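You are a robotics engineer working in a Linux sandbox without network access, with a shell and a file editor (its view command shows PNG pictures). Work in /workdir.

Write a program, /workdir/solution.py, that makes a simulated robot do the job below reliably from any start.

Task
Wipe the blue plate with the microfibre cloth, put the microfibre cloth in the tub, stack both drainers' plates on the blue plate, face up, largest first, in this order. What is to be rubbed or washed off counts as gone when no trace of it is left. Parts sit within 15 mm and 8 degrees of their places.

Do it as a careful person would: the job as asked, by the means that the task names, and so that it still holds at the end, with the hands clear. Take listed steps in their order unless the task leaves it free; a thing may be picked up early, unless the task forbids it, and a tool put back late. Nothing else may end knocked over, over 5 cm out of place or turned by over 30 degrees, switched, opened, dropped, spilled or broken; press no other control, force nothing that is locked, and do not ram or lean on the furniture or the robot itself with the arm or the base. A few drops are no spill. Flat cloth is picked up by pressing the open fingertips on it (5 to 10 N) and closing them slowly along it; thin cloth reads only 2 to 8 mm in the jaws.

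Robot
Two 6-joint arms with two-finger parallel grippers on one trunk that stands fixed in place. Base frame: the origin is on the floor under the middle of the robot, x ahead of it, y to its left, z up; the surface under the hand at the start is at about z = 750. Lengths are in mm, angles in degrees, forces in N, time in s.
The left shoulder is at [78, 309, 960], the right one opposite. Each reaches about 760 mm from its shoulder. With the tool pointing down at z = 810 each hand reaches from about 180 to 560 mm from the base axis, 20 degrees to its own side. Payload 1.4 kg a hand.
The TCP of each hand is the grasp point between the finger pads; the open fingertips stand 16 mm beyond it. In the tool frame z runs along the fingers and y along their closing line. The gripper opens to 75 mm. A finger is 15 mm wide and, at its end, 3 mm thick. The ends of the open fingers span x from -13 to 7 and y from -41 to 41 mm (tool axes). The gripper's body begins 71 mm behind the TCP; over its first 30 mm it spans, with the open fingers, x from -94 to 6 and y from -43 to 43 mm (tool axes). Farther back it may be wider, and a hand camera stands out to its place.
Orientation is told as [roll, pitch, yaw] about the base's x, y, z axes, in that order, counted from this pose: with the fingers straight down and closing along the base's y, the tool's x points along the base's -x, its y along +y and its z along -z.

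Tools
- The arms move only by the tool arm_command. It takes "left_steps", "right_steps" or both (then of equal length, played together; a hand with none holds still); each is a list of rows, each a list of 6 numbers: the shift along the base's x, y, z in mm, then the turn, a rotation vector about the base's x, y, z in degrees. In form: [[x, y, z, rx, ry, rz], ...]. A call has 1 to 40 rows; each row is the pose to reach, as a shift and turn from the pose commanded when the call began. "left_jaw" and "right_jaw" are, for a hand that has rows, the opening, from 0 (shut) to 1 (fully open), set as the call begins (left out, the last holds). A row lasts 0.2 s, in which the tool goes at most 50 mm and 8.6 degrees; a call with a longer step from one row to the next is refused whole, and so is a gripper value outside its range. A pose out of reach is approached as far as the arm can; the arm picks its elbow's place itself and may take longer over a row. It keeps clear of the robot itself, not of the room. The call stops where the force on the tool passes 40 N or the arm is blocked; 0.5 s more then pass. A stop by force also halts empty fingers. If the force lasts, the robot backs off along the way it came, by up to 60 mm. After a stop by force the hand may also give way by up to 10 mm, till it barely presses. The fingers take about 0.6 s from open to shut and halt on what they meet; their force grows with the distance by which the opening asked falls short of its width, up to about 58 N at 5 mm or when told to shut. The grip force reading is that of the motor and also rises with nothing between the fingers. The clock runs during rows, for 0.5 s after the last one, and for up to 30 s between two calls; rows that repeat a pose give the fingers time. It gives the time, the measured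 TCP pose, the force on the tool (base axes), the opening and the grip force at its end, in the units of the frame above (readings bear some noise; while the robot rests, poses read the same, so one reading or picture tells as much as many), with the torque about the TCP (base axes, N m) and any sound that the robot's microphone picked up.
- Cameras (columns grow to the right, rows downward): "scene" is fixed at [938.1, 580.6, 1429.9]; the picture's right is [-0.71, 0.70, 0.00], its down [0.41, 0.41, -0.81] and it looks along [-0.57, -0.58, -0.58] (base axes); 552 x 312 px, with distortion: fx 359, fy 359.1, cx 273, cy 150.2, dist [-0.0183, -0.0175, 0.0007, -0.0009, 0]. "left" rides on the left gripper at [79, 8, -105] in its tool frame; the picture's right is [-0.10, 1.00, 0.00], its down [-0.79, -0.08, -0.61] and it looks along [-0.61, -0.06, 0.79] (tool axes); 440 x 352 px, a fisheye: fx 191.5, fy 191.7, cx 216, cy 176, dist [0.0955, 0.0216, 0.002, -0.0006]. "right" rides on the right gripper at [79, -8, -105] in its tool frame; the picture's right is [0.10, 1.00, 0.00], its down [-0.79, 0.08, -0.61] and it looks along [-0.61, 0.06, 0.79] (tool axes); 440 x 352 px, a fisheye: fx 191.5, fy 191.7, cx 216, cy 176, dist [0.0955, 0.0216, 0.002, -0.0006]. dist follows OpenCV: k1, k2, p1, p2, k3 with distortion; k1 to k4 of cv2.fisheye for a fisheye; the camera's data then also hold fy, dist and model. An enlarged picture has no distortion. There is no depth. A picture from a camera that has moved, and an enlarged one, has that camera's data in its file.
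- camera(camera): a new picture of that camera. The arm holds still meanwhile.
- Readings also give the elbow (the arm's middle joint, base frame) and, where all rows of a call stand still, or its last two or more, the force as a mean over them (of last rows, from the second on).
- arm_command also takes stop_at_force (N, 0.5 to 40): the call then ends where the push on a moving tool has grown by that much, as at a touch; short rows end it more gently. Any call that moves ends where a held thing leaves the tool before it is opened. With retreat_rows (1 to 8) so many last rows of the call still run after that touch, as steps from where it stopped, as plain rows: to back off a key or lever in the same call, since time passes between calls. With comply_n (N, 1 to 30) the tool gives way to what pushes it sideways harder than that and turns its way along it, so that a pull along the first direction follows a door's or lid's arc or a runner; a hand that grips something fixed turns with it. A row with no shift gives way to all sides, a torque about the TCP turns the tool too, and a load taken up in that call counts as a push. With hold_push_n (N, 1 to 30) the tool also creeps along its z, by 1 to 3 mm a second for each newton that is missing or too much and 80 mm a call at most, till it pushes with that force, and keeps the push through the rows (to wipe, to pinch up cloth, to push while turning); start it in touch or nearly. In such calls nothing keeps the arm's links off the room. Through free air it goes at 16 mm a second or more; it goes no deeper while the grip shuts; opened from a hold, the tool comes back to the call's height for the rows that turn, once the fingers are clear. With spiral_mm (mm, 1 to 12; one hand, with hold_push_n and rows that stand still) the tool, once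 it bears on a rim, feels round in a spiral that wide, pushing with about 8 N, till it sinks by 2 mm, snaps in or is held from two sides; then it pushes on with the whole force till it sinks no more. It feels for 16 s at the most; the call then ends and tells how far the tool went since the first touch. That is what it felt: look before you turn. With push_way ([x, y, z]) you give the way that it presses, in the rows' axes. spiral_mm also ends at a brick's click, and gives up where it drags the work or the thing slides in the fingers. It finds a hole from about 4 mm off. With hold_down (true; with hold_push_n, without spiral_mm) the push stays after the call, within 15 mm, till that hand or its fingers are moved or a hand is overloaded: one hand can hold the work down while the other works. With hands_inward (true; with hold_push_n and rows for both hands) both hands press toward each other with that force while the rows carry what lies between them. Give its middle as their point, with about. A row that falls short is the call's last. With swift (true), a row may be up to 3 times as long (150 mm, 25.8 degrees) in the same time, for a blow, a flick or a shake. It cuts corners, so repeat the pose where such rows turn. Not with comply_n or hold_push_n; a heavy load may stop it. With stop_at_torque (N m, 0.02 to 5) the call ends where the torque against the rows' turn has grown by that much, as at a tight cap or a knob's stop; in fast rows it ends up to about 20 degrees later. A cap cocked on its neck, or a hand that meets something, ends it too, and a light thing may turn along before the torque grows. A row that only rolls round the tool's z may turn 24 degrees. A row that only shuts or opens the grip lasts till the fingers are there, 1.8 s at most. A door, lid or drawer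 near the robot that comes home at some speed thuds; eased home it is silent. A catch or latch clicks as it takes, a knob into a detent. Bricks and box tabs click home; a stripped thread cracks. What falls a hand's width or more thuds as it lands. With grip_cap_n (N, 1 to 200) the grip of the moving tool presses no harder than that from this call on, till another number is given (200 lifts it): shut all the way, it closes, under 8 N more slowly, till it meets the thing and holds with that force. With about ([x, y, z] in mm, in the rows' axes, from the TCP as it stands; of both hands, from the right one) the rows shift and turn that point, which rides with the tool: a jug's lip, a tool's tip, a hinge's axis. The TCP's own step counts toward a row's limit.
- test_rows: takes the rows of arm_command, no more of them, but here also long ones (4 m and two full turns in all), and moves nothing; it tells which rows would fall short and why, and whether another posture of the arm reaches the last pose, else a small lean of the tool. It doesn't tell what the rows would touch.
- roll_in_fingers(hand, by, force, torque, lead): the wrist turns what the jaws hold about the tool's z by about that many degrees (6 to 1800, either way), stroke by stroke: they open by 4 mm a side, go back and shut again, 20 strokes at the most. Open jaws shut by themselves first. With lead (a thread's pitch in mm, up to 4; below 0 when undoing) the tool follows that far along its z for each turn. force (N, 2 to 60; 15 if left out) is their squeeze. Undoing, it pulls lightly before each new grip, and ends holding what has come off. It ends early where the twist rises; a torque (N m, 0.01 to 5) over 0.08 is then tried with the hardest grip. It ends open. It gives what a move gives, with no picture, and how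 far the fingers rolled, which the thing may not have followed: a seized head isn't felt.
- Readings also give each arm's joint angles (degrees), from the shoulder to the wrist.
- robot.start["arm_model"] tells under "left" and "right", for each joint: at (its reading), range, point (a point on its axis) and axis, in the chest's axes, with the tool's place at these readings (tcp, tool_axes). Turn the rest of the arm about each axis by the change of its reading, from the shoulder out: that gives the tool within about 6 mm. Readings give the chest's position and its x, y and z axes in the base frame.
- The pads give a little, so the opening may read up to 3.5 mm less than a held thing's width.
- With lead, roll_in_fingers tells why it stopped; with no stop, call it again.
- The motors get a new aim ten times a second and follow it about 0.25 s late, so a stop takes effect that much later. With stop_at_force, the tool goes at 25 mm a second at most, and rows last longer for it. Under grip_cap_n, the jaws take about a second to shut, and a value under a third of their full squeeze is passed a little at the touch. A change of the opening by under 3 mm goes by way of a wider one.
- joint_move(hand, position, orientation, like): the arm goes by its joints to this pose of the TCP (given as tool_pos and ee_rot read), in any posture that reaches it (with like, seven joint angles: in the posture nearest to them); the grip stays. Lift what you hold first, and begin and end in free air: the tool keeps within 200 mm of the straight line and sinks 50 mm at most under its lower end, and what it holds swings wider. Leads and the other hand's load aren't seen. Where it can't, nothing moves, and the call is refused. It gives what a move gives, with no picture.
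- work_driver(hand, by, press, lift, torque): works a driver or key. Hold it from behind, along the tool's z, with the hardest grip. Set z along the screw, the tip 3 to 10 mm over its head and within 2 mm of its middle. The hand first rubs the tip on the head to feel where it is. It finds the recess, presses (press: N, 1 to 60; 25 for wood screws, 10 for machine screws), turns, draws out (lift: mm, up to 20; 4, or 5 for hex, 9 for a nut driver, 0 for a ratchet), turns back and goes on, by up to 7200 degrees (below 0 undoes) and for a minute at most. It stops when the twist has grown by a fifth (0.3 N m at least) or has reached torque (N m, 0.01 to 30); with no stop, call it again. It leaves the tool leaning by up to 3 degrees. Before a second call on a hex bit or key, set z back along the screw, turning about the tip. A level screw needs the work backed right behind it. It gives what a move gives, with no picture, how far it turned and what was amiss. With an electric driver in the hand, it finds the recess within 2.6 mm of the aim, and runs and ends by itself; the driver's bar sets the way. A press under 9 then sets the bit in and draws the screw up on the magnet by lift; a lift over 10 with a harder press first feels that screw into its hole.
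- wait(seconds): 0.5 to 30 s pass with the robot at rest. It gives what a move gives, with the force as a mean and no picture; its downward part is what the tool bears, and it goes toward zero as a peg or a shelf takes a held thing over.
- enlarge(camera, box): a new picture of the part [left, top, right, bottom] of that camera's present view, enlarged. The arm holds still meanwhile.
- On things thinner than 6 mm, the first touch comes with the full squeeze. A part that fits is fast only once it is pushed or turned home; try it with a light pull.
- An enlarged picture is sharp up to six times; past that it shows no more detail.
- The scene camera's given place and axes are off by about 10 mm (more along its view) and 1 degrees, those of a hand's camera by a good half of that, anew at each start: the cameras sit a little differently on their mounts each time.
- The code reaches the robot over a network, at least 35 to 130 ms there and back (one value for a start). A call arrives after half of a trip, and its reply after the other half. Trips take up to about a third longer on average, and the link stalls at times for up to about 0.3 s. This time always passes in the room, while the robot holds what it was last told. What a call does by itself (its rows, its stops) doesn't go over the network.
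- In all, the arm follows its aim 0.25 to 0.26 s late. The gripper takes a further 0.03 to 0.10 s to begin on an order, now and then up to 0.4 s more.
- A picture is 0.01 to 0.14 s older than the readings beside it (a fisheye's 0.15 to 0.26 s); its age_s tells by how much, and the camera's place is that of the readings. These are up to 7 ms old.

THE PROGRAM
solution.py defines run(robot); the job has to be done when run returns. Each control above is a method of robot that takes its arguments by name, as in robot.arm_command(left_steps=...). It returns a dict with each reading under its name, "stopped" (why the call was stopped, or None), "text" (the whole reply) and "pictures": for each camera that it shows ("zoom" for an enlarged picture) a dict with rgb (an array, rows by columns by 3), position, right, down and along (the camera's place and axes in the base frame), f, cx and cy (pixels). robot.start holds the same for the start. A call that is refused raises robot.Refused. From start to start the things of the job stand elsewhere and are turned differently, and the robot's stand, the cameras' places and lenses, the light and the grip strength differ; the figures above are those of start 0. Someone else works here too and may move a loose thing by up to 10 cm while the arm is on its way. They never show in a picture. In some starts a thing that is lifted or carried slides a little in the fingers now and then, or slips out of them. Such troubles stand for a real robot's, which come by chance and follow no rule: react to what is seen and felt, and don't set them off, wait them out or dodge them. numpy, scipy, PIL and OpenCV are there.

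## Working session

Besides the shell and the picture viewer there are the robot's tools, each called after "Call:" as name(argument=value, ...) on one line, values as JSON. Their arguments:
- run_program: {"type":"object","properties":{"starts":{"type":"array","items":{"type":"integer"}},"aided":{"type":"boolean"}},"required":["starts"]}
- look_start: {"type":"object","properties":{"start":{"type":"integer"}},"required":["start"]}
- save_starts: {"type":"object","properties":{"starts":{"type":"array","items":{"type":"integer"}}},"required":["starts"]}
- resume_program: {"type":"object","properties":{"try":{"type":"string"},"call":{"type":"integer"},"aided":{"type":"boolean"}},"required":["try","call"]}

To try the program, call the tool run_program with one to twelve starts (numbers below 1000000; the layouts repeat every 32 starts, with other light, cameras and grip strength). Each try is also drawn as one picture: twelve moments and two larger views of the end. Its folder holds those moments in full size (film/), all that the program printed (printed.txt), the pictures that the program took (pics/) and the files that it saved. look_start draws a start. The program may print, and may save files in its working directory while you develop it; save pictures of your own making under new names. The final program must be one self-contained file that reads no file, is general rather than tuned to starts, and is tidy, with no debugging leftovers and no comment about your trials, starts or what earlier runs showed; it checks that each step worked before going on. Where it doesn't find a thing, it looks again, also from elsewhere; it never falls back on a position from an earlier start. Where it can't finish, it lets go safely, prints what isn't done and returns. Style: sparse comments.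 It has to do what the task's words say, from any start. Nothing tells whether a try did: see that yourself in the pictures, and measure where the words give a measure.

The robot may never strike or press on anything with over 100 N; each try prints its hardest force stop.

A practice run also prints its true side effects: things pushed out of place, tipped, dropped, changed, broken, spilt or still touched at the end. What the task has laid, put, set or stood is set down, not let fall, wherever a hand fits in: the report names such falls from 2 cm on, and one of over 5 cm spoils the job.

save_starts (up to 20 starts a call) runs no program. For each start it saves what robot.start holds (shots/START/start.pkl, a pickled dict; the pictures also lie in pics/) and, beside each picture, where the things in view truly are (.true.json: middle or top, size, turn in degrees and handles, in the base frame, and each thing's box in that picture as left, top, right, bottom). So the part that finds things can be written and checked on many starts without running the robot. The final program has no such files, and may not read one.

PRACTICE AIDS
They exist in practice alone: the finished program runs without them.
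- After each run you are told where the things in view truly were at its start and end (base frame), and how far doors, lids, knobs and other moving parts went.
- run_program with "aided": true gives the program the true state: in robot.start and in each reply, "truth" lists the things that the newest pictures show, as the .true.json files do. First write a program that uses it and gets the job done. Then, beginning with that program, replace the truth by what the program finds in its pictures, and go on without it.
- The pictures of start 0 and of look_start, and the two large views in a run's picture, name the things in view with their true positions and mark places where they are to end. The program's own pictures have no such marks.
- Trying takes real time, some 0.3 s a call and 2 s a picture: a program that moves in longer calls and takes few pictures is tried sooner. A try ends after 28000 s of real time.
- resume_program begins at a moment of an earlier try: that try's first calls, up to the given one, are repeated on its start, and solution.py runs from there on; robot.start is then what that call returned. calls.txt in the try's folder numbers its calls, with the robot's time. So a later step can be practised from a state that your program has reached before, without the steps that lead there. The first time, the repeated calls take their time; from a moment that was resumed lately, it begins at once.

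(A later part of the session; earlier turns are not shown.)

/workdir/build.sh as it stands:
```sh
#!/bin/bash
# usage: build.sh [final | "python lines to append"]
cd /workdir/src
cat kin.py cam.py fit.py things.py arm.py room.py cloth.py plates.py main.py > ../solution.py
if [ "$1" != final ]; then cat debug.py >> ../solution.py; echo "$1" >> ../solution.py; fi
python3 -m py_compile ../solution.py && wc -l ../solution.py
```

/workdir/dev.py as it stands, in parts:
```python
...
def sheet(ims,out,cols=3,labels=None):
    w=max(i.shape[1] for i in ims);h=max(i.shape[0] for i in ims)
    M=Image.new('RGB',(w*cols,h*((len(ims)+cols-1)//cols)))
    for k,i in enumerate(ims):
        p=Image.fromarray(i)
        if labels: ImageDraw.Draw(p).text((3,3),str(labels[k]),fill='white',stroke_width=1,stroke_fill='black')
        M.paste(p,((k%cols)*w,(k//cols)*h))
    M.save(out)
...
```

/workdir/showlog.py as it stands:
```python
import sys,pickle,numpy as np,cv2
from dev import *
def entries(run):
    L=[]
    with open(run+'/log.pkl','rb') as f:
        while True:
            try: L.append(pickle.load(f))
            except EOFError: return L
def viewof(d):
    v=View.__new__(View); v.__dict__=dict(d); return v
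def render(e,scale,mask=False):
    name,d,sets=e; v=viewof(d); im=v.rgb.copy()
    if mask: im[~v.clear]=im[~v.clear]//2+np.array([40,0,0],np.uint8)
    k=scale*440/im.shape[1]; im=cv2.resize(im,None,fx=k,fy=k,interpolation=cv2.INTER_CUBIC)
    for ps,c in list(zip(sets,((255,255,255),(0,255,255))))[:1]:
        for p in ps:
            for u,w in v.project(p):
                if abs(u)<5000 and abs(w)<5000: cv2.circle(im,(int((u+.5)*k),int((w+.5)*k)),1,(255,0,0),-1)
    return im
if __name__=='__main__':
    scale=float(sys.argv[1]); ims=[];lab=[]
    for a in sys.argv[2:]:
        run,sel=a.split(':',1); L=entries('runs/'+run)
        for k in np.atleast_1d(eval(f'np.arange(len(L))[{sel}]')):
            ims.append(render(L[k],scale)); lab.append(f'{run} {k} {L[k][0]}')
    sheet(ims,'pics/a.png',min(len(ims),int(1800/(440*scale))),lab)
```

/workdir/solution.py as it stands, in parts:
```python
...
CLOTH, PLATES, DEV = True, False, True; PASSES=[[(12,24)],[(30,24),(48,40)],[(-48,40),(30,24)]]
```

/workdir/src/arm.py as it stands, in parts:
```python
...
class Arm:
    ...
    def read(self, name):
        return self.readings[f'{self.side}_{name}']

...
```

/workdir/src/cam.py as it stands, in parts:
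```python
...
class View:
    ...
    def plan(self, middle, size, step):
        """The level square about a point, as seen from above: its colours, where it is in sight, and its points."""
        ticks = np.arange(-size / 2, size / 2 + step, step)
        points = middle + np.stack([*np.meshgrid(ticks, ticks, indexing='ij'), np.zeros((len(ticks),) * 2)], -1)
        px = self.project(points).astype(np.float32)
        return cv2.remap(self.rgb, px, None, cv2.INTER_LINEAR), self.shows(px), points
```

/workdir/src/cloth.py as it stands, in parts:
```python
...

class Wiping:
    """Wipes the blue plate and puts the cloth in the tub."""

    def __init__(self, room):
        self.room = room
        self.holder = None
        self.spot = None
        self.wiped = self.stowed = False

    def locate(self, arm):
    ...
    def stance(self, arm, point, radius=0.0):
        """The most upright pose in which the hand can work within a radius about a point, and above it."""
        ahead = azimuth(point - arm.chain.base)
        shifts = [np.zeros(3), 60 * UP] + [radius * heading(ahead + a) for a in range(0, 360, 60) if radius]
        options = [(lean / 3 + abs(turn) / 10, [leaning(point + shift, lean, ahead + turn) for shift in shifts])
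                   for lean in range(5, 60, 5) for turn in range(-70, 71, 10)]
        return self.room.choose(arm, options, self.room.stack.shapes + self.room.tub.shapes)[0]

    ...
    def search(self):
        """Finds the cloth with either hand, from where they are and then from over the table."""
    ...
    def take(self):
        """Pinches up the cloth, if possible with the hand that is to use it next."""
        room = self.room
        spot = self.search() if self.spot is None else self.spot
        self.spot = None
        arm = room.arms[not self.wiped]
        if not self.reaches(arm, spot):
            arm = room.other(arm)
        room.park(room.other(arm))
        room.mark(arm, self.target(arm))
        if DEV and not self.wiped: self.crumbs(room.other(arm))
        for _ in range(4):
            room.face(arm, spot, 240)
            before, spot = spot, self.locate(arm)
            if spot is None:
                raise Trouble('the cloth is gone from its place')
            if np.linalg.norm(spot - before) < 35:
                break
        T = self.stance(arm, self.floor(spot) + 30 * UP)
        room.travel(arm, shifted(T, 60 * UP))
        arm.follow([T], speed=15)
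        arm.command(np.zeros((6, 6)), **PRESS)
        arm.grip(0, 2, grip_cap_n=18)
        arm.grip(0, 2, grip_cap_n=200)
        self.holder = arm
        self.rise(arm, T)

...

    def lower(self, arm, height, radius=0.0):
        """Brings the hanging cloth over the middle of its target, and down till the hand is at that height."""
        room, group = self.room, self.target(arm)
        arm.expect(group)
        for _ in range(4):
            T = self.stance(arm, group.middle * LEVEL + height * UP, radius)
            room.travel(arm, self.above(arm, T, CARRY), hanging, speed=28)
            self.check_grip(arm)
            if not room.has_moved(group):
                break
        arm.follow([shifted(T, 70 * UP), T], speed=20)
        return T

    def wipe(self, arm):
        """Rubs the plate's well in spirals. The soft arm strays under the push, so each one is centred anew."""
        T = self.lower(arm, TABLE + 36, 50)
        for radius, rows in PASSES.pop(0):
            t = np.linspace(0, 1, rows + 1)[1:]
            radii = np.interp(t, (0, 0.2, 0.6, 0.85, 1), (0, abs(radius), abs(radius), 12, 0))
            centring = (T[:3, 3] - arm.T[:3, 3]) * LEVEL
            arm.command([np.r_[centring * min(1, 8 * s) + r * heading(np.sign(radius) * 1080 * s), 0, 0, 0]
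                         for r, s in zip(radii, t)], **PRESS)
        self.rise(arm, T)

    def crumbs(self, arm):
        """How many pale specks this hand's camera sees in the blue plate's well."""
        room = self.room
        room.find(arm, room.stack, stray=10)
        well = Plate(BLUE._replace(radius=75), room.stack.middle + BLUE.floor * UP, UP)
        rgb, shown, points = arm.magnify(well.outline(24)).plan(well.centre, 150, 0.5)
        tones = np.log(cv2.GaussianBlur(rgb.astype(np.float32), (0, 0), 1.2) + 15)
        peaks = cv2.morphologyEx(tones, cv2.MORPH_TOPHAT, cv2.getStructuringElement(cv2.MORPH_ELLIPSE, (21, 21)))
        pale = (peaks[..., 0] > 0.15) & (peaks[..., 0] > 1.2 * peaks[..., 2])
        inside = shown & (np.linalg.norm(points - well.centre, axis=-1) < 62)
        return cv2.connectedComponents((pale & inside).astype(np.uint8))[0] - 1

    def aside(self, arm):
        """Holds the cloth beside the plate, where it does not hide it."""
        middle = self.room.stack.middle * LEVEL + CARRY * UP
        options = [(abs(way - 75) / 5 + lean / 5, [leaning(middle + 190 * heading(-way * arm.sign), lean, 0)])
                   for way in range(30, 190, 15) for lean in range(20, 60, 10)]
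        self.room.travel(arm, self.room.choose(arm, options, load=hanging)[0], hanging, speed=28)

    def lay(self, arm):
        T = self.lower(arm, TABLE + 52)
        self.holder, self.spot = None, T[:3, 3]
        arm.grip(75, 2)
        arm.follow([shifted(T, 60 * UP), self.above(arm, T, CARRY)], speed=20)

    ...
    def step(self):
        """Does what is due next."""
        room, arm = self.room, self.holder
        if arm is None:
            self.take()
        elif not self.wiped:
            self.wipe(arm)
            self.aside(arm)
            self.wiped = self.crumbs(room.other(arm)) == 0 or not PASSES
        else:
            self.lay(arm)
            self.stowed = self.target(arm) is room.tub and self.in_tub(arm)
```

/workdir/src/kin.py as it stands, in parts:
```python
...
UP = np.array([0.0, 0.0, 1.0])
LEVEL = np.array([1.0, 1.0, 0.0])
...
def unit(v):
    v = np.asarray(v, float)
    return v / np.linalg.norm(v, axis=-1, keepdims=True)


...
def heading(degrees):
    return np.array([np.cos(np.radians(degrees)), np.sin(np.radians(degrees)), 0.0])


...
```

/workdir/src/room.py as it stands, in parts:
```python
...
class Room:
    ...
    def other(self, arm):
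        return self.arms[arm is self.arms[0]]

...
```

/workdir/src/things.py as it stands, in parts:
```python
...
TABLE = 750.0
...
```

View /workdir/pics/a.png

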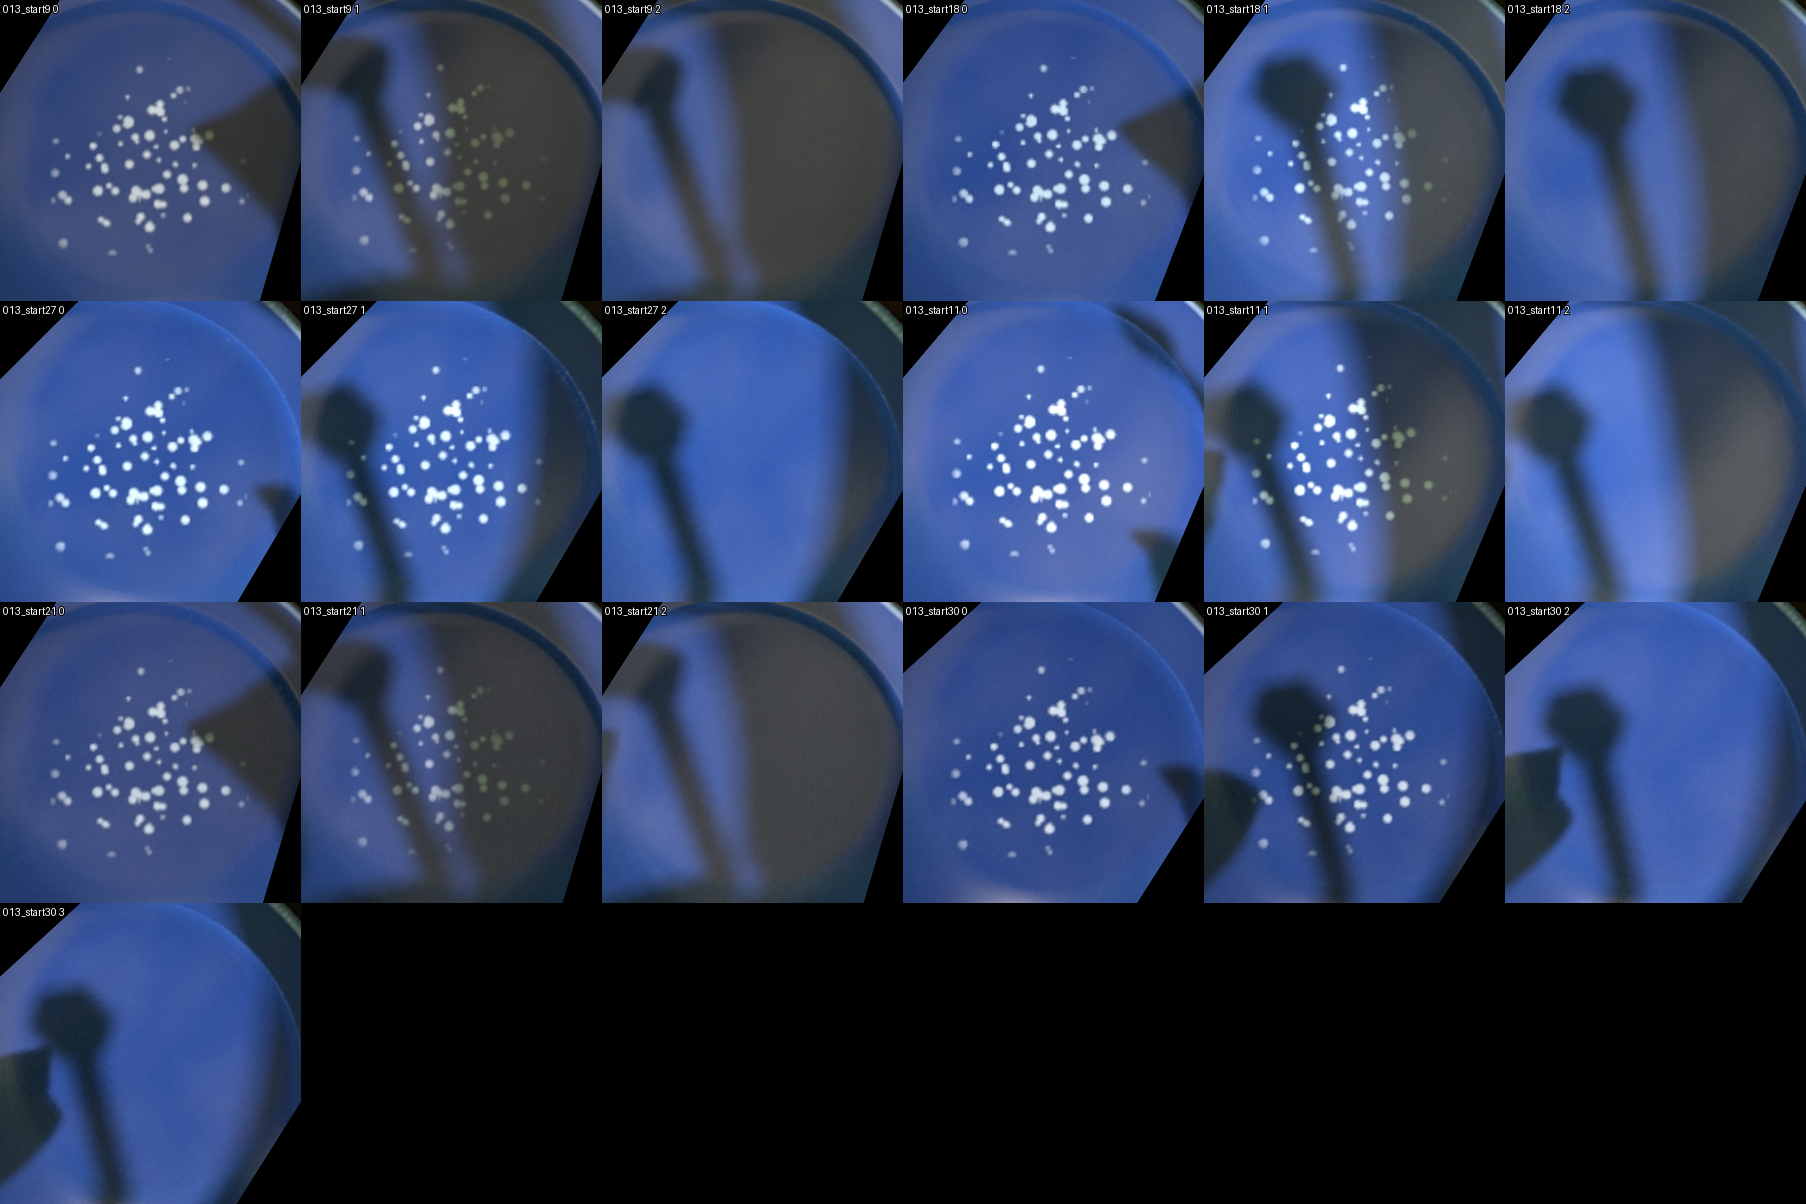

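```bash
cd /workdir && cat > ends.py <<'EOF'
import sys,glob,numpy as np
from PIL import Image
from dev import sheet
box=eval(sys.argv[1]); ims=[];lab=[]
for r in sys.argv[2:]:
    f=sorted(glob.glob(f'runs/{r}/film/*.png'))[-1]; im=Image.open(f).convert('RGB').crop(box); ims.append(np.array(im.resize((440,440*im.size[1]//im.size[0]),Image.LANCZOS))); lab.append(r)
sheet(ims,'pics/a.png',min(4,len(ims)) if len(ims)!=6 else 3,lab)
EOF
python3 - <<'EOF'
from showlog import *
ims=[];lab=[]
for s in (9,18,27,30,11,21):
    e=[e for e in entries(f'runs/013_start{s}') if 'in_tub' in e[0]][-1]
    ims.append(cv2.resize(e[1]['rgb'][0:220,70:370],None,fx=1.6,fy=1.6)); lab.append(s)
sheet(ims,'pics/a.png',3,lab)
EOF
```

```text
(no output)
```

View /workdir/pics/a.png

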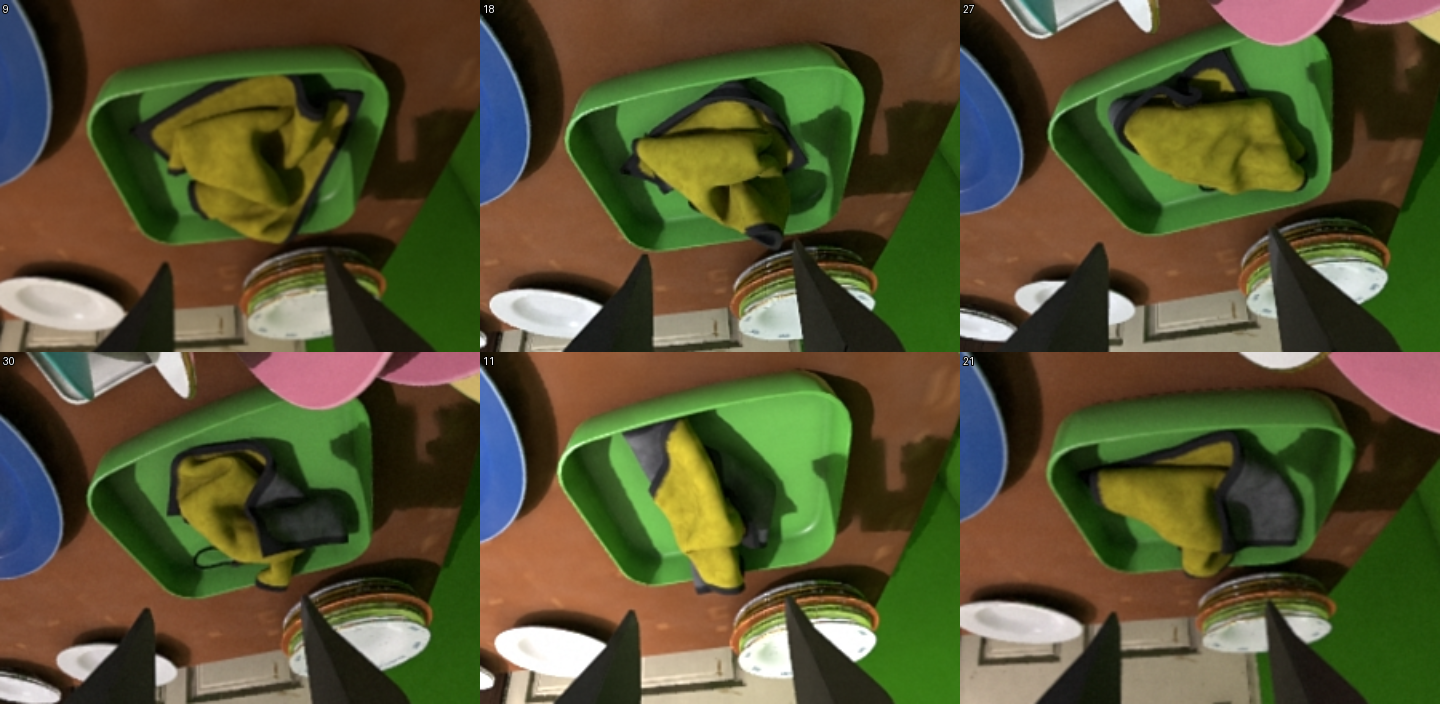

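```bash
cd /workdir && python3 - <<'EOF'
p='src/cloth.py'; s=open(p).read()
a=s.index("        tones = np.log("); b=s.index("    def aside(")
s=s[:a]+'''        return specks(rgb, shown & (np.linalg.norm(points - well.centre, axis=-1) < 62))

'''+s[b:]
s=s.replace('''class Wiping:''','''def specks(rgb, where):
    """The number of small pale spots in a part of a picture: spots that no bright streak runs through."""
    tones = np.log(cv2.GaussianBlur(rgb.astype(np.float32), (0, 0), 1.2) + 15)
    ground = np.zeros_like(tones)
    for angle in range(0, 180, 15):
        ends = np.rint(12 + np.outer([-12, 12], heading(angle)[:2])).astype(int).tolist()
        streak = cv2.line(np.zeros((25, 25), np.uint8), *map(tuple, ends), 1)
        ground = np.maximum(ground, cv2.morphologyEx(tones, cv2.MORPH_OPEN, streak))
    red, green, blue = np.moveaxis(tones - ground, -1, 0)
    return cv2.connectedComponents((where & (red + green > 0.16) & (red > blue)).astype(np.uint8))[0] - 1


class Wiping:''')
s=s.replace("        if DEV and not self.wiped: self.crumbs(room.other(arm))\n","")
s=s.replace("for radius, rows in PASSES.pop(0):","for radius, rows in ((30, 24), (48, 40), (-50, 40)):")
s=s.replace("self.wiped = self.crumbs(room.other(arm)) == 0 or not PASSES","self.wipes += 1\n            self.clean = self.crumbs(room.other(arm)) == 0\n            self.wiped = self.clean or self.wipes == 3")
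s=s.replace("        self.wiped = self.stowed = False\n","        self.wipes = 0\n        self.clean = self.wiped = self.stowed = False\n")
s=s.replace("def lower(self, arm, height, radius=0.0):","def lower(self, arm, height, radius=0.0, short=0.0):")
s=s.replace("            T = self.stance(arm, group.middle * LEVEL + height * UP, radius)\n","            back = unit((arm.chain.base - group.middle) * LEVEL)\n            T = self.stance(arm, group.middle * LEVEL + short * back + height * UP, radius)\n")
s=s.replace("T = self.lower(arm, TABLE + 52)","T = self.lower(arm, TABLE + 52, short=15)")
open(p,'w').write(s)
EOF
cat > t11.py <<'EOF'
import os; os.environ['PARTS']='kin cam fit things arm room cloth'
from showlog import *
for r in sorted(glob.glob('runs/01[23]_*')):
    o=[]
    for name,d,sets in entries(r):
        if name=='zoom':
            v=viewof(d); c=sets[0][0].mean(0); rgb,shown,pts=v.plan(c,150,0.5); o.append(specks(rgb,shown&(np.linalg.norm(pts-c,axis=-1)<62)))
    print(r,o)
EOF
python3 t11.py; ./build.sh "CLOTH, PLATES = False, True"
```

```text
runs/012_start0 [0]
runs/012_start16 [0]
runs/012_start24 [0]
runs/012_start9 [0]
runs/013_start11 [49, 51, 0]
runs/013_start18 [50, 49, 0]
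runs/013_start21 [50, 49, 0]
runs/013_start27 [48, 48, 0]
runs/013_start30 [48, 50, 0, 0]
runs/013_start9 [49, 48, 0]
1296 ../solution.py
```

Call:
run_program(starts=[24,34,35,36,37,38,39,40], aided=true)

```text
start 24: the program ran to its end; ended at 298 s after 219 calls; force stops 0; side effects: none; picture: runs/014_start24/film.png
truly, at the start (base frame, mm): microfibre cloth middle [577.0, -171.0, 767.0], its own corners [[468.0, -138.0, 756.0], [576.0, -174.0, 753.0], [626.0, -213.0, 753.0], [579.0, -175.0, 791.0]], 31% lying open; blue plate middle [440.0, 60.0, 765.0], turned -90.0 degrees; cloth tub top [585.0, 300.0, 754.0], turned -90.0 degrees; enamel plate middle [369.0, 466.0, 848.0], turned -63.0 degrees; enamel plate middle [387.0, -348.0, 848.0], turned 113.0 degrees; snack plate middle [371.0, 414.0, 833.0], turned -63.0 degrees; snack plate middle [373.0, 370.0, 833.0], turned -63.0 degrees; snack plate middle [389.0, -296.0, 833.0], turned 113.0 degrees; cake plate middle [374.0, 319.0, 819.0], turned -63.0 degrees; cake plate middle [391.0, -244.0, 819.0], turned 113.0 degrees; sambal dish middle [376.0, 269.0, 803.0], turned -63.0 degrees; sambal dish middle [392.0, -194.0, 803.0], turned 113.0 degrees; checked towel middle [344.0, -548.0, 777.0], its own corners [[334.0, -530.0, 751.0], [364.0, -643.0, 773.0], [316.0, -554.0, 800.0], [363.0, -418.0, 751.0]], 17% lying open; plate drainer middle [373.0, 362.0, 828.0], turned -88.0 degrees; plate drainer middle [391.0, -244.0, 828.0], turned 88.0 degrees; tub middle [585.0, 300.0, 772.0], turned -90.0 degrees
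truly, at the end (base frame, mm): microfibre cloth middle [577.0, -171.0, 767.0], its own corners [[468.0, -138.0, 756.0], [576.0, -174.0, 753.0], [626.0, -213.0, 752.0], [579.0, -175.0, 791.0]], 31% lying open; blue plate middle [440.0, 60.0, 765.0], turned -90.0 degrees; cloth tub top [585.0, 300.0, 754.0], turned -90.0 degrees; enamel plate middle [436.0, 58.0, 772.0], turned -45.0 degrees; enamel plate middle [433.0, 57.0, 778.0], turned 60.0 degrees; snack plate middle [425.0, 49.0, 789.0], turned -51.0 degrees; snack plate middle [423.0, 52.0, 795.0], turned -46.0 degrees; snack plate middle [426.0, 50.0, 783.0], turned 60.0 degrees; cake plate middle [421.0, 55.0, 799.0], turned -38.0 degrees; cake plate middle [412.0, 49.0, 807.0], turned 56.0 degrees; sambal dish middle [419.0, 55.0, 819.0], turned -34.0 degrees; sambal dish middle [416.0, 54.0, 813.0], turned 54.0 degrees; plate drainer middle [392.0, -249.0, 828.0], turned 87.0 degrees; plate drainer middle [373.0, 366.0, 828.0], turned -88.0 degrees; checked towel middle [344.0, -548.0, 777.0], its own corners [[334.0, -530.0, 751.0], [364.0, -643.0, 773.0], [316.0, -554.0, 800.0], [363.0, -418.0, 751.0]], 17% lying open; tub middle [585.0, 300.0, 772.0], turned -90.0 degrees
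check True
check True
check True
check True
check True
check True
check True
check True
check True

start 34: the program ran to its end; ended at 296 s after 215 calls; force stops 0; side effects: none; picture: runs/014_start34/film.png
truly, at the start (base frame, mm): microfibre cloth middle [577.0, -221.0, 767.0], its own corners [[468.0, -188.0, 756.0], [576.0, -224.0, 753.0], [626.0, -263.0, 753.0], [579.0, -225.0, 791.0]], 31% lying open; blue plate middle [440.0, 10.0, 765.0], turned -90.0 degrees; cloth tub top [585.0, 250.0, 754.0], turned -90.0 degrees; enamel plate middle [380.0, 412.0, 848.0], turned -67.0 degrees; enamel plate middle [325.0, -402.0, 848.0], turned 112.0 degrees; snack plate middle [379.0, 360.0, 833.0], turned -67.0 degrees; snack plate middle [378.0, 316.0, 833.0], turned -67.0 degrees; snack plate middle [330.0, -350.0, 833.0], turned 115.0 degrees; cake plate middle [376.0, 265.0, 819.0], turned -67.0 degrees; cake plate middle [331.0, -299.0, 819.0], turned 112.0 degrees; sambal dish middle [375.0, 215.0, 803.0], turned -67.0 degrees; sambal dish middle [334.0, -249.0, 803.0], turned 111.0 degrees; plate drainer middle [377.0, 308.0, 828.0], turned -92.0 degrees; plate drainer middle [331.0, -298.0, 828.0], turned 87.0 degrees
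truly, at the end (base frame, mm): microfibre cloth middle [577.0, -221.0, 767.0], its own corners [[468.0, -188.0, 756.0], [576.0, -224.0, 753.0], [626.0, -263.0, 753.0], [579.0, -225.0, 791.0]], 31% lying open; blue plate middle [440.0, 10.0, 765.0], turned -90.0 degrees; cloth tub top [585.0, 250.0, 754.0], turned -90.0 degrees; enamel plate middle [444.0, 8.0, 772.0], turned -39.0 degrees; enamel plate middle [412.0, -12.0, 788.0], turned 56.0 degrees; snack plate middle [432.0, 13.0, 797.0], turned -38.0 degrees; snack plate middle [435.0, 12.0, 803.0], turned -39.0 degrees; snack plate middle [422.0, -7.0, 791.0], turned 60.0 degrees; cake plate middle [435.0, 11.0, 807.0], turned -34.0 degrees; cake plate middle [433.0, 9.0, 814.0], turned 56.0 degrees; sambal dish middle [431.0, 13.0, 826.0], turned -35.0 degrees; sambal dish middle [430.0, 10.0, 820.0], turned 54.0 degrees; plate drainer middle [331.0, -301.0, 828.0], turned 87.0 degrees; plate drainer middle [379.0, 312.0, 828.0], turned -91.0 degrees; tub middle [585.0, 250.0, 772.0], turned -90.0 degrees; hanging loop middle [617.0, -289.0, 753.0]
check True
check True
check True
check True
check True
check True
check True
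check True
check True

start 35: the program ran to its end; ended at 291 s after 212 calls; force stops 0; side effects: none; picture: runs/014_start35/film.png
truly, at the start (base frame, mm): microfibre cloth middle [627.0, -271.0, 768.0], its own corners [[519.0, -240.0, 763.0], [626.0, -273.0, 753.0], [676.0, -312.0, 753.0], [629.0, -274.0, 791.0]], 31% lying open; blue plate middle [490.0, -40.0, 765.0], turned -90.0 degrees; cloth tub top [635.0, 200.0, 754.0], turned -90.0 degrees; enamel plate middle [418.0, 370.0, 848.0], turned -65.0 degrees; enamel plate middle [410.0, -445.0, 848.0], turned 103.0 degrees; snack plate middle [419.0, 318.0, 833.0], turned -65.0 degrees; snack plate middle [419.0, 274.0, 833.0], turned -65.0 degrees; snack plate middle [421.0, -394.0, 833.0], turned 103.0 degrees; cake plate middle [419.0, 222.0, 819.0], turned -65.0 degrees; cake plate middle [432.0, -344.0, 819.0], turned 103.0 degrees; sambal dish middle [419.0, 172.0, 803.0], turned -65.0 degrees; sambal dish middle [442.0, -295.0, 803.0], turned 103.0 degrees; checked towel middle [394.0, -648.0, 777.0], its own corners [[384.0, -630.0, 751.0], [414.0, -743.0, 773.0], [366.0, -654.0, 800.0], [414.0, -518.0, 751.0]], 17% lying open; plate drainer middle [419.0, 266.0, 828.0], turned -90.0 degrees; plate drainer middle [432.0, -343.0, 828.0], turned 78.0 degrees
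truly, at the end (base frame, mm): microfibre cloth middle [627.0, -271.0, 768.0], its own corners [[519.0, -240.0, 763.0], [626.0, -273.0, 753.0], [676.0, -313.0, 753.0], [629.0, -274.0, 791.0]], 31% lying open; blue plate middle [490.0, -40.0, 765.0], turned -90.0 degrees; cloth tub top [635.0, 200.0, 754.0], turned -90.0 degrees; enamel plate middle [488.0, -38.0, 772.0], turned -45.0 degrees; enamel plate middle [488.0, -39.0, 778.0], turned 60.0 degrees; snack plate middle [471.0, -43.0, 791.0], turned -42.0 degrees; snack plate middle [471.0, -39.0, 797.0], turned -43.0 degrees; snack plate middle [471.0, -46.0, 785.0], turned 61.0 degrees; cake plate middle [471.0, -40.0, 801.0], turned -37.0 degrees; cake plate middle [470.0, -38.0, 807.0], turned 49.0 degrees; sambal dish middle [466.0, -30.0, 819.0], turned -35.0 degrees; sambal dish middle [464.0, -31.0, 813.0], turned 51.0 degrees; plate drainer middle [419.0, 271.0, 828.0], turned -90.0 degrees; plate drainer middle [432.0, -344.0, 828.0], turned 78.0 degrees; tub middle [635.0, 200.0, 772.0], turned -90.0 degrees
check True
check True
check False
check True
check True
check True
check True
check True
check True

start 36: the program ran to its end; ended at 289 s after 206 calls; force stops 0; side effects: none; picture: runs/014_start36/film.png
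truly, at the start (base frame, mm): microfibre cloth middle [627.0, -271.0, 767.0], its own corners [[518.0, -238.0, 756.0], [626.0, -274.0, 753.0], [676.0, -313.0, 753.0], [629.0, -275.0, 791.0]], 31% lying open; blue plate middle [490.0, -40.0, 765.0], turned -90.0 degrees; cloth tub top [635.0, 200.0, 754.0], turned -90.0 degrees; enamel plate middle [412.0, 367.0, 848.0], turned -63.0 degrees; enamel plate middle [413.0, -459.0, 848.0], turned 112.0 degrees; snack plate middle [414.0, 315.0, 833.0], turned -63.0 degrees; snack plate middle [415.0, 271.0, 833.0], turned -63.0 degrees; snack plate middle [416.0, -407.0, 833.0], turned 112.0 degrees; cake plate middle [417.0, 220.0, 819.0], turned -63.0 degrees; cake plate middle [419.0, -356.0, 819.0], turned 112.0 degrees; sambal dish middle [419.0, 170.0, 803.0], turned -63.0 degrees; sambal dish middle [421.0, -306.0, 803.0], turned 112.0 degrees; checked towel middle [394.0, -648.0, 777.0], its own corners [[384.0, -630.0, 751.0], [414.0, -743.0, 773.0], [366.0, -654.0, 800.0], [413.0, -518.0, 751.0]], 17% lying open; plate drainer middle [419.0, -355.0, 828.0], turned 87.0 degrees; plate drainer middle [416.0, 264.0, 828.0], turned -88.0 degrees
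truly, at the end (base frame, mm): microfibre cloth middle [627.0, -271.0, 767.0], its own corners [[518.0, -238.0, 756.0], [626.0, -274.0, 753.0], [676.0, -313.0, 753.0], [629.0, -275.0, 791.0]], 31% lying open; blue plate middle [490.0, -40.0, 765.0], turned -90.0 degrees; cloth tub top [635.0, 200.0, 754.0], turned -90.0 degrees; enamel plate middle [490.0, -39.0, 772.0], turned -38.0 degrees; enamel plate middle [487.0, -41.0, 778.0], turned 52.0 degrees; snack plate middle [476.0, -42.0, 789.0], turned -37.0 degrees; snack plate middle [475.0, -39.0, 795.0], turned -38.0 degrees; snack plate middle [479.0, -44.0, 783.0], turned 57.0 degrees; cake plate middle [473.0, -41.0, 799.0], turned -34.0 degrees; cake plate middle [468.0, -42.0, 806.0], turned 53.0 degrees; sambal dish middle [465.0, -35.0, 818.0], turned -33.0 degrees; sambal dish middle [464.0, -39.0, 812.0], turned 54.0 degrees; plate drainer middle [418.0, 266.0, 828.0], turned -87.0 degrees; plate drainer middle [421.0, -357.0, 828.0], turned 86.0 degrees; tub middle [635.0, 200.0, 772.0], turned -90.0 degrees
check True
check True
check True
check True
check True
check True
check True
check True
check True

start 37: the program ran to its end; ended at 309 s after 218 calls; force stops 0; side effects: none; picture: runs/014_start37/film.png
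truly, at the start (base frame, mm): microfibre cloth middle [627.0, -271.0, 767.0], its own corners [[518.0, -238.0, 756.0], [626.0, -274.0, 753.0], [676.0, -313.0, 753.0], [629.0, -275.0, 791.0]], 31% lying open; blue plate middle [490.0, -40.0, 765.0], turned -90.0 degrees; cloth tub top [635.0, 200.0, 754.0], turned -90.0 degrees; enamel plate middle [446.0, 364.0, 848.0], turned -66.0 degrees; enamel plate middle [400.0, -441.0, 848.0], turned 105.0 degrees; snack plate middle [445.0, 312.0, 833.0], turned -66.0 degrees; snack plate middle [444.0, 268.0, 833.0], turned -66.0 degrees; snack plate middle [409.0, -390.0, 833.0], turned 105.0 degrees; cake plate middle [443.0, 217.0, 819.0], turned -66.0 degrees; cake plate middle [418.0, -339.0, 819.0], turned 105.0 degrees; sambal dish middle [442.0, 167.0, 803.0], turned -67.0 degrees; sambal dish middle [426.0, -290.0, 803.0], turned 105.0 degrees; checked towel middle [394.0, -648.0, 777.0], its own corners [[384.0, -630.0, 751.0], [414.0, -743.0, 773.0], [366.0, -654.0, 800.0], [413.0, -518.0, 751.0]], 17% lying open; plate drainer middle [418.0, -339.0, 828.0], turned 80.0 degrees; plate drainer middle [444.0, 261.0, 828.0], turned -91.0 degrees
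truly, at the end (base frame, mm): microfibre cloth middle [627.0, -271.0, 767.0], its own corners [[518.0, -238.0, 756.0], [626.0, -274.0, 753.0], [676.0, -313.0, 753.0], [629.0, -275.0, 791.0]], 31% lying open; blue plate middle [490.0, -40.0, 765.0], turned -90.0 degrees; cloth tub top [635.0, 200.0, 754.0], turned -90.0 degrees; enamel plate middle [488.0, -38.0, 772.0], turned -42.0 degrees; enamel plate middle [460.0, -59.0, 787.0], turned 52.0 degrees; snack plate middle [471.0, -34.0, 797.0], turned -41.0 degrees; snack plate middle [471.0, -30.0, 803.0], turned -42.0 degrees; snack plate middle [461.0, -52.0, 791.0], turned 53.0 degrees; cake plate middle [479.0, -35.0, 806.0], turned -40.0 degrees; cake plate middle [478.0, -38.0, 813.0], turned 52.0 degrees; sambal dish middle [483.0, -29.0, 824.0], turned -33.0 degrees; sambal dish middle [480.0, -32.0, 818.0], turned 53.0 degrees; plate drainer middle [445.0, 263.0, 828.0], turned -91.0 degrees; plate drainer middle [421.0, -343.0, 828.0], turned 78.0 degrees; tub middle [635.0, 200.0, 772.0], turned -90.0 degrees
check True
check False
check True
check True
check True
check True
check True
check True
check True

start 38: the program ran to its end; ended at 288 s after 218 calls; force stops 0; side effects: none; picture: runs/014_start38/film.png
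truly, at the start (base frame, mm): microfibre cloth middle [627.0, -271.0, 768.0], its own corners [[521.0, -242.0, 770.0], [626.0, -274.0, 753.0], [676.0, -313.0, 753.0], [629.0, -274.0, 792.0]], 31% lying open; blue plate middle [490.0, -40.0, 765.0], turned -90.0 degrees; cloth tub top [635.0, 200.0, 754.0], turned -90.0 degrees; enamel plate middle [426.0, 369.0, 848.0], turned -67.0 degrees; enamel plate middle [444.0, -441.0, 848.0], turned 106.0 degrees; snack plate middle [424.0, 317.0, 833.0], turned -67.0 degrees; snack plate middle [422.0, 273.0, 833.0], turned -67.0 degrees; snack plate middle [452.0, -390.0, 833.0], turned 106.0 degrees; cake plate middle [421.0, 222.0, 819.0], turned -67.0 degrees; cake plate middle [460.0, -339.0, 819.0], turned 106.0 degrees; sambal dish middle [419.0, 172.0, 803.0], turned -67.0 degrees; sambal dish middle [467.0, -290.0, 803.0], turned 106.0 degrees; checked towel middle [394.0, -648.0, 777.0], its own corners [[384.0, -630.0, 751.0], [414.0, -743.0, 773.0], [366.0, -654.0, 800.0], [413.0, -518.0, 751.0]], 17% lying open; plate drainer middle [422.0, 265.0, 828.0], turned -92.0 degrees; plate drainer middle [460.0, -339.0, 828.0], turned 82.0 degrees
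truly, at the end (base frame, mm): microfibre cloth middle [627.0, -271.0, 768.0], its own corners [[521.0, -242.0, 771.0], [626.0, -274.0, 753.0], [676.0, -313.0, 752.0], [629.0, -274.0, 792.0]], 31% lying open; blue plate middle [490.0, -40.0, 765.0], turned -90.0 degrees; cloth tub top [635.0, 200.0, 754.0], turned -90.0 degrees; enamel plate middle [489.0, -39.0, 772.0], turned -37.0 degrees; enamel plate middle [486.0, -41.0, 778.0], turned 53.0 degrees; snack plate middle [477.0, -41.0, 789.0], turned -36.0 degrees; snack plate middle [474.0, -39.0, 795.0], turned -38.0 degrees; snack plate middle [480.0, -44.0, 783.0], turned 56.0 degrees; cake plate middle [475.0, -38.0, 799.0], turned -38.0 degrees; cake plate middle [470.0, -41.0, 806.0], turned 48.0 degrees; sambal dish middle [467.0, -37.0, 818.0], turned -33.0 degrees; sambal dish middle [466.0, -37.0, 812.0], turned 54.0 degrees; plate drainer middle [423.0, 268.0, 828.0], turned -91.0 degrees; plate drainer middle [462.0, -344.0, 828.0], turned 79.0 degrees; tub middle [635.0, 200.0, 772.0], turned -90.0 degrees
check True
check True
check True
check True
check True
check True
check True
check True
check True

start 39: the program ran to its end; ended at 289 s after 210 calls; force stops 0; side effects: none; picture: runs/014_start39/film.png
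truly, at the start (base frame, mm): microfibre cloth middle [627.0, -271.0, 767.0], its own corners [[519.0, -238.0, 756.0], [626.0, -273.0, 753.0], [676.0, -313.0, 753.0], [629.0, -275.0, 791.0]], 31% lying open; blue plate middle [490.0, -40.0, 765.0], turned -90.0 degrees; cloth tub top [635.0, 200.0, 754.0], turned -90.0 degrees; enamel plate middle [429.0, 368.0, 848.0], turned -67.0 degrees; enamel plate middle [405.0, -444.0, 848.0], turned 117.0 degrees; snack plate middle [428.0, 317.0, 833.0], turned -67.0 degrees; snack plate middle [426.0, 273.0, 833.0], turned -67.0 degrees; snack plate middle [402.0, -392.0, 833.0], turned 117.0 degrees; cake plate middle [424.0, 221.0, 819.0], turned -67.0 degrees; cake plate middle [400.0, -341.0, 819.0], turned 117.0 degrees; sambal dish middle [422.0, 171.0, 803.0], turned -67.0 degrees; sambal dish middle [398.0, -291.0, 803.0], turned 117.0 degrees; plate drainer middle [426.0, 265.0, 828.0], turned -92.0 degrees; checked towel middle [394.0, -648.0, 777.0], its own corners [[384.0, -630.0, 751.0], [414.0, -743.0, 773.0], [366.0, -654.0, 800.0], [414.0, -518.0, 751.0]], 17% lying open; plate drainer middle [400.0, -340.0, 828.0], turned 93.0 degrees
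truly, at the end (base frame, mm): microfibre cloth middle [627.0, -271.0, 767.0], its own corners [[519.0, -238.0, 756.0], [626.0, -273.0, 753.0], [676.0, -313.0, 753.0], [629.0, -275.0, 791.0]], 31% lying open; blue plate middle [490.0, -40.0, 765.0], turned -90.0 degrees; cloth tub top [635.0, 200.0, 754.0], turned -90.0 degrees; enamel plate middle [489.0, -41.0, 772.0], turned -44.0 degrees; enamel plate middle [487.0, -43.0, 778.0], turned 58.0 degrees; snack plate middle [471.0, -45.0, 790.0], turned -41.0 degrees; snack plate middle [472.0, -44.0, 796.0], turned -44.0 degrees; snack plate middle [473.0, -48.0, 784.0], turned 58.0 degrees; cake plate middle [473.0, -43.0, 800.0], turned -36.0 degrees; cake plate middle [472.0, -41.0, 807.0], turned 49.0 degrees; sambal dish middle [472.0, -36.0, 819.0], turned -36.0 degrees; sambal dish middle [471.0, -37.0, 813.0], turned 50.0 degrees; plate drainer middle [403.0, -345.0, 828.0], turned 90.0 degrees; plate drainer middle [427.0, 270.0, 828.0], turned -91.0 degrees
check True
check True
check True
check True
check True
check True
check True
check True
check True

start 40: the program ran to its end; ended at 305 s after 218 calls; force stops 0; side effects: none; picture: runs/014_start40/film.png
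truly, at the start (base frame, mm): microfibre cloth middle [627.0, -271.0, 767.0], its own corners [[519.0, -238.0, 756.0], [626.0, -273.0, 753.0], [676.0, -313.0, 753.0], [629.0, -275.0, 791.0]], 31% lying open; blue plate middle [490.0, -40.0, 765.0], turned -90.0 degrees; cloth tub top [635.0, 200.0, 754.0], turned -90.0 degrees; enamel plate middle [440.0, 363.0, 848.0], turned -65.0 degrees; enamel plate middle [384.0, -459.0, 848.0], turned 109.0 degrees; snack plate middle [440.0, 311.0, 833.0], turned -65.0 degrees; snack plate middle [440.0, 267.0, 833.0], turned -65.0 degrees; snack plate middle [389.0, -407.0, 833.0], turned 109.0 degrees; cake plate middle [440.0, 216.0, 819.0], turned -65.0 degrees; cake plate middle [395.0, -356.0, 819.0], turned 109.0 degrees; sambal dish middle [440.0, 166.0, 803.0], turned -65.0 degrees; sambal dish middle [400.0, -306.0, 803.0], turned 109.0 degrees; plate drainer middle [395.0, -356.0, 828.0], turned 84.0 degrees; plate drainer middle [440.0, 260.0, 828.0], turned -90.0 degrees
truly, at the end (base frame, mm): microfibre cloth middle [627.0, -271.0, 767.0], its own corners [[519.0, -238.0, 756.0], [626.0, -273.0, 753.0], [676.0, -313.0, 753.0], [629.0, -275.0, 791.0]], 31% lying open; blue plate middle [490.0, -40.0, 765.0], turned -90.0 degrees; cloth tub top [635.0, 200.0, 754.0], turned -90.0 degrees; enamel plate middle [491.0, -40.0, 772.0], turned -39.0 degrees; enamel plate middle [488.0, -40.0, 778.0], turned 54.0 degrees; snack plate middle [478.0, -41.0, 789.0], turned -42.0 degrees; snack plate middle [476.0, -41.0, 795.0], turned -44.0 degrees; snack plate middle [480.0, -42.0, 783.0], turned 55.0 degrees; cake plate middle [477.0, -39.0, 799.0], turned -37.0 degrees; cake plate middle [456.0, -53.0,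 810.0], turned 46.0 degrees; sambal dish middle [468.0, -33.0, 820.0], turned -33.0 degrees; sambal dish middle [464.0, -37.0, 815.0], turned 52.0 degrees; plate drainer middle [440.0, 264.0, 828.0], turned -90.0 degrees; plate drainer middle [399.0, -357.0, 828.0], turned 81.0 degrees; tub middle [635.0, 200.0, 772.0], turned -90.0 degrees
check True
check True
check True
check True
check True
check True
check True
check True
check True
```

```bash
cd /workdir && cat > pl.py <<'EOF'
import sys,re,numpy as np
for r in sys.argv[1:]:
    print('==',r); L=open(f'runs/{r}/trace.txt').read().split('\n'); cur=None
    for l in L:
        if '> place' in l: cur=[]; ap=''
        elif '> check' in l and cur is not None:
            k=[i for i,c in enumerate(cur) if c[0]][-1]; c=cur[k-1:k+4]
            print(c[0][1],c[0][2],ap,' | '.join('%s t%s h%+d F%s'%(x[3],x[4],x[5],x[6]) for x in c),end=' ')
        elif '< check' in l and cur is not None:
            print(re.search(r'check (\w+) top-under (\[.*?\])',l).group(1,2)); cur=None
        elif cur is not None:
            m=re.search(r'approach \((.*?)\)',l.replace('np.float64(',''))
            if m: ap=m.group(1)
            m=re.search(r'c\d+ +([lr]) n\d+ (jaw\d+)? +(\[.*?\]) lag (\[.*?\]) op \S+ F (\[.*?\]) T:(\w+) (\[.*?\]) tilt (\S+)',l)
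            if m:
                v=lambda s:np.array(s[1:-1].split(),float)
                p=v(m.group(7)); cur.append((m.group(2),m.group(1),m.group(6)[:3],'%d,%d,%d'%(p[0],p[1],p[2]-750),m.group(8).split('.')[0],v(m.group(3))[2]-750,int(v(m.group(5))[2])))
EOF
python3 pl.py 014_start34 014_start37 014_start40 014_start35
```

```text
== 014_start34
l ena -35, 18.5 -4,3,50 t19 h+88 F2 | -5,4,44 t17 h+89 F0 | 5,-2,26 t5 h+51 F4 | 3,-1,22 t0 h+80 F-4 | 3,-1,22 t0 h+149 F-4 ('True', '[ 4.  -1.4  7.2]')
r ena 35, 18.5 -3,-3,59 t19 h+98 F2 | -4,-4,54 t17 h+98 F0 | 5,3,36 t5 h+61 F3 | 3,-1,22 t0 h+85 F-9 | 3,-1,22 t0 h+161 F-5 ('True', '[-4.7 -2.9  5.2]')
r sna 35, 10.0 -5,-13,47 t11 h+66 F2 | -4,-12,45 t10 h+72 F3 | -3,-12,46 t3 h+62 F5 | -15,-20,41 t9 h+78 F-4 | -15,-20,41 t9 h+148 F-4 ('True', '[1.6 6.6 3. ]')
l sna -35, 10.0 -62,308,83 t70 h+74 F5 | -62,308,83 t70 h+75 F1 | -62,308,83 t70 h+66 F3 | -62,308,83 t70 h+90 F-4 | -62,308,83 t70 h+159 F-5 ('True', '[-3.4  1.7  7.3]')
l sna -35, 10.0 -9,2,66 t11 h+82 F4 | -9,3,57 t11 h+82 F2 | -4,1,55 t9 h+77 F4 | -5,2,53 t6 h+102 F-4 | -5,2,53 t6 h+169 F-4 ('True', '[ 4.2 -1.7  5.6]')Traceback (most recent call last):
  File "/workdir/pl.py", line 7, in <module>
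    k=[i for i,c in enumerate(cur) if c[0]][-1]; c=cur[k-1:k+4]
      ~~~~~~~~~~~~~~~~~~~~~~~~~~~~~~~~~~~~~^^^^
IndexError: list index out of range
```

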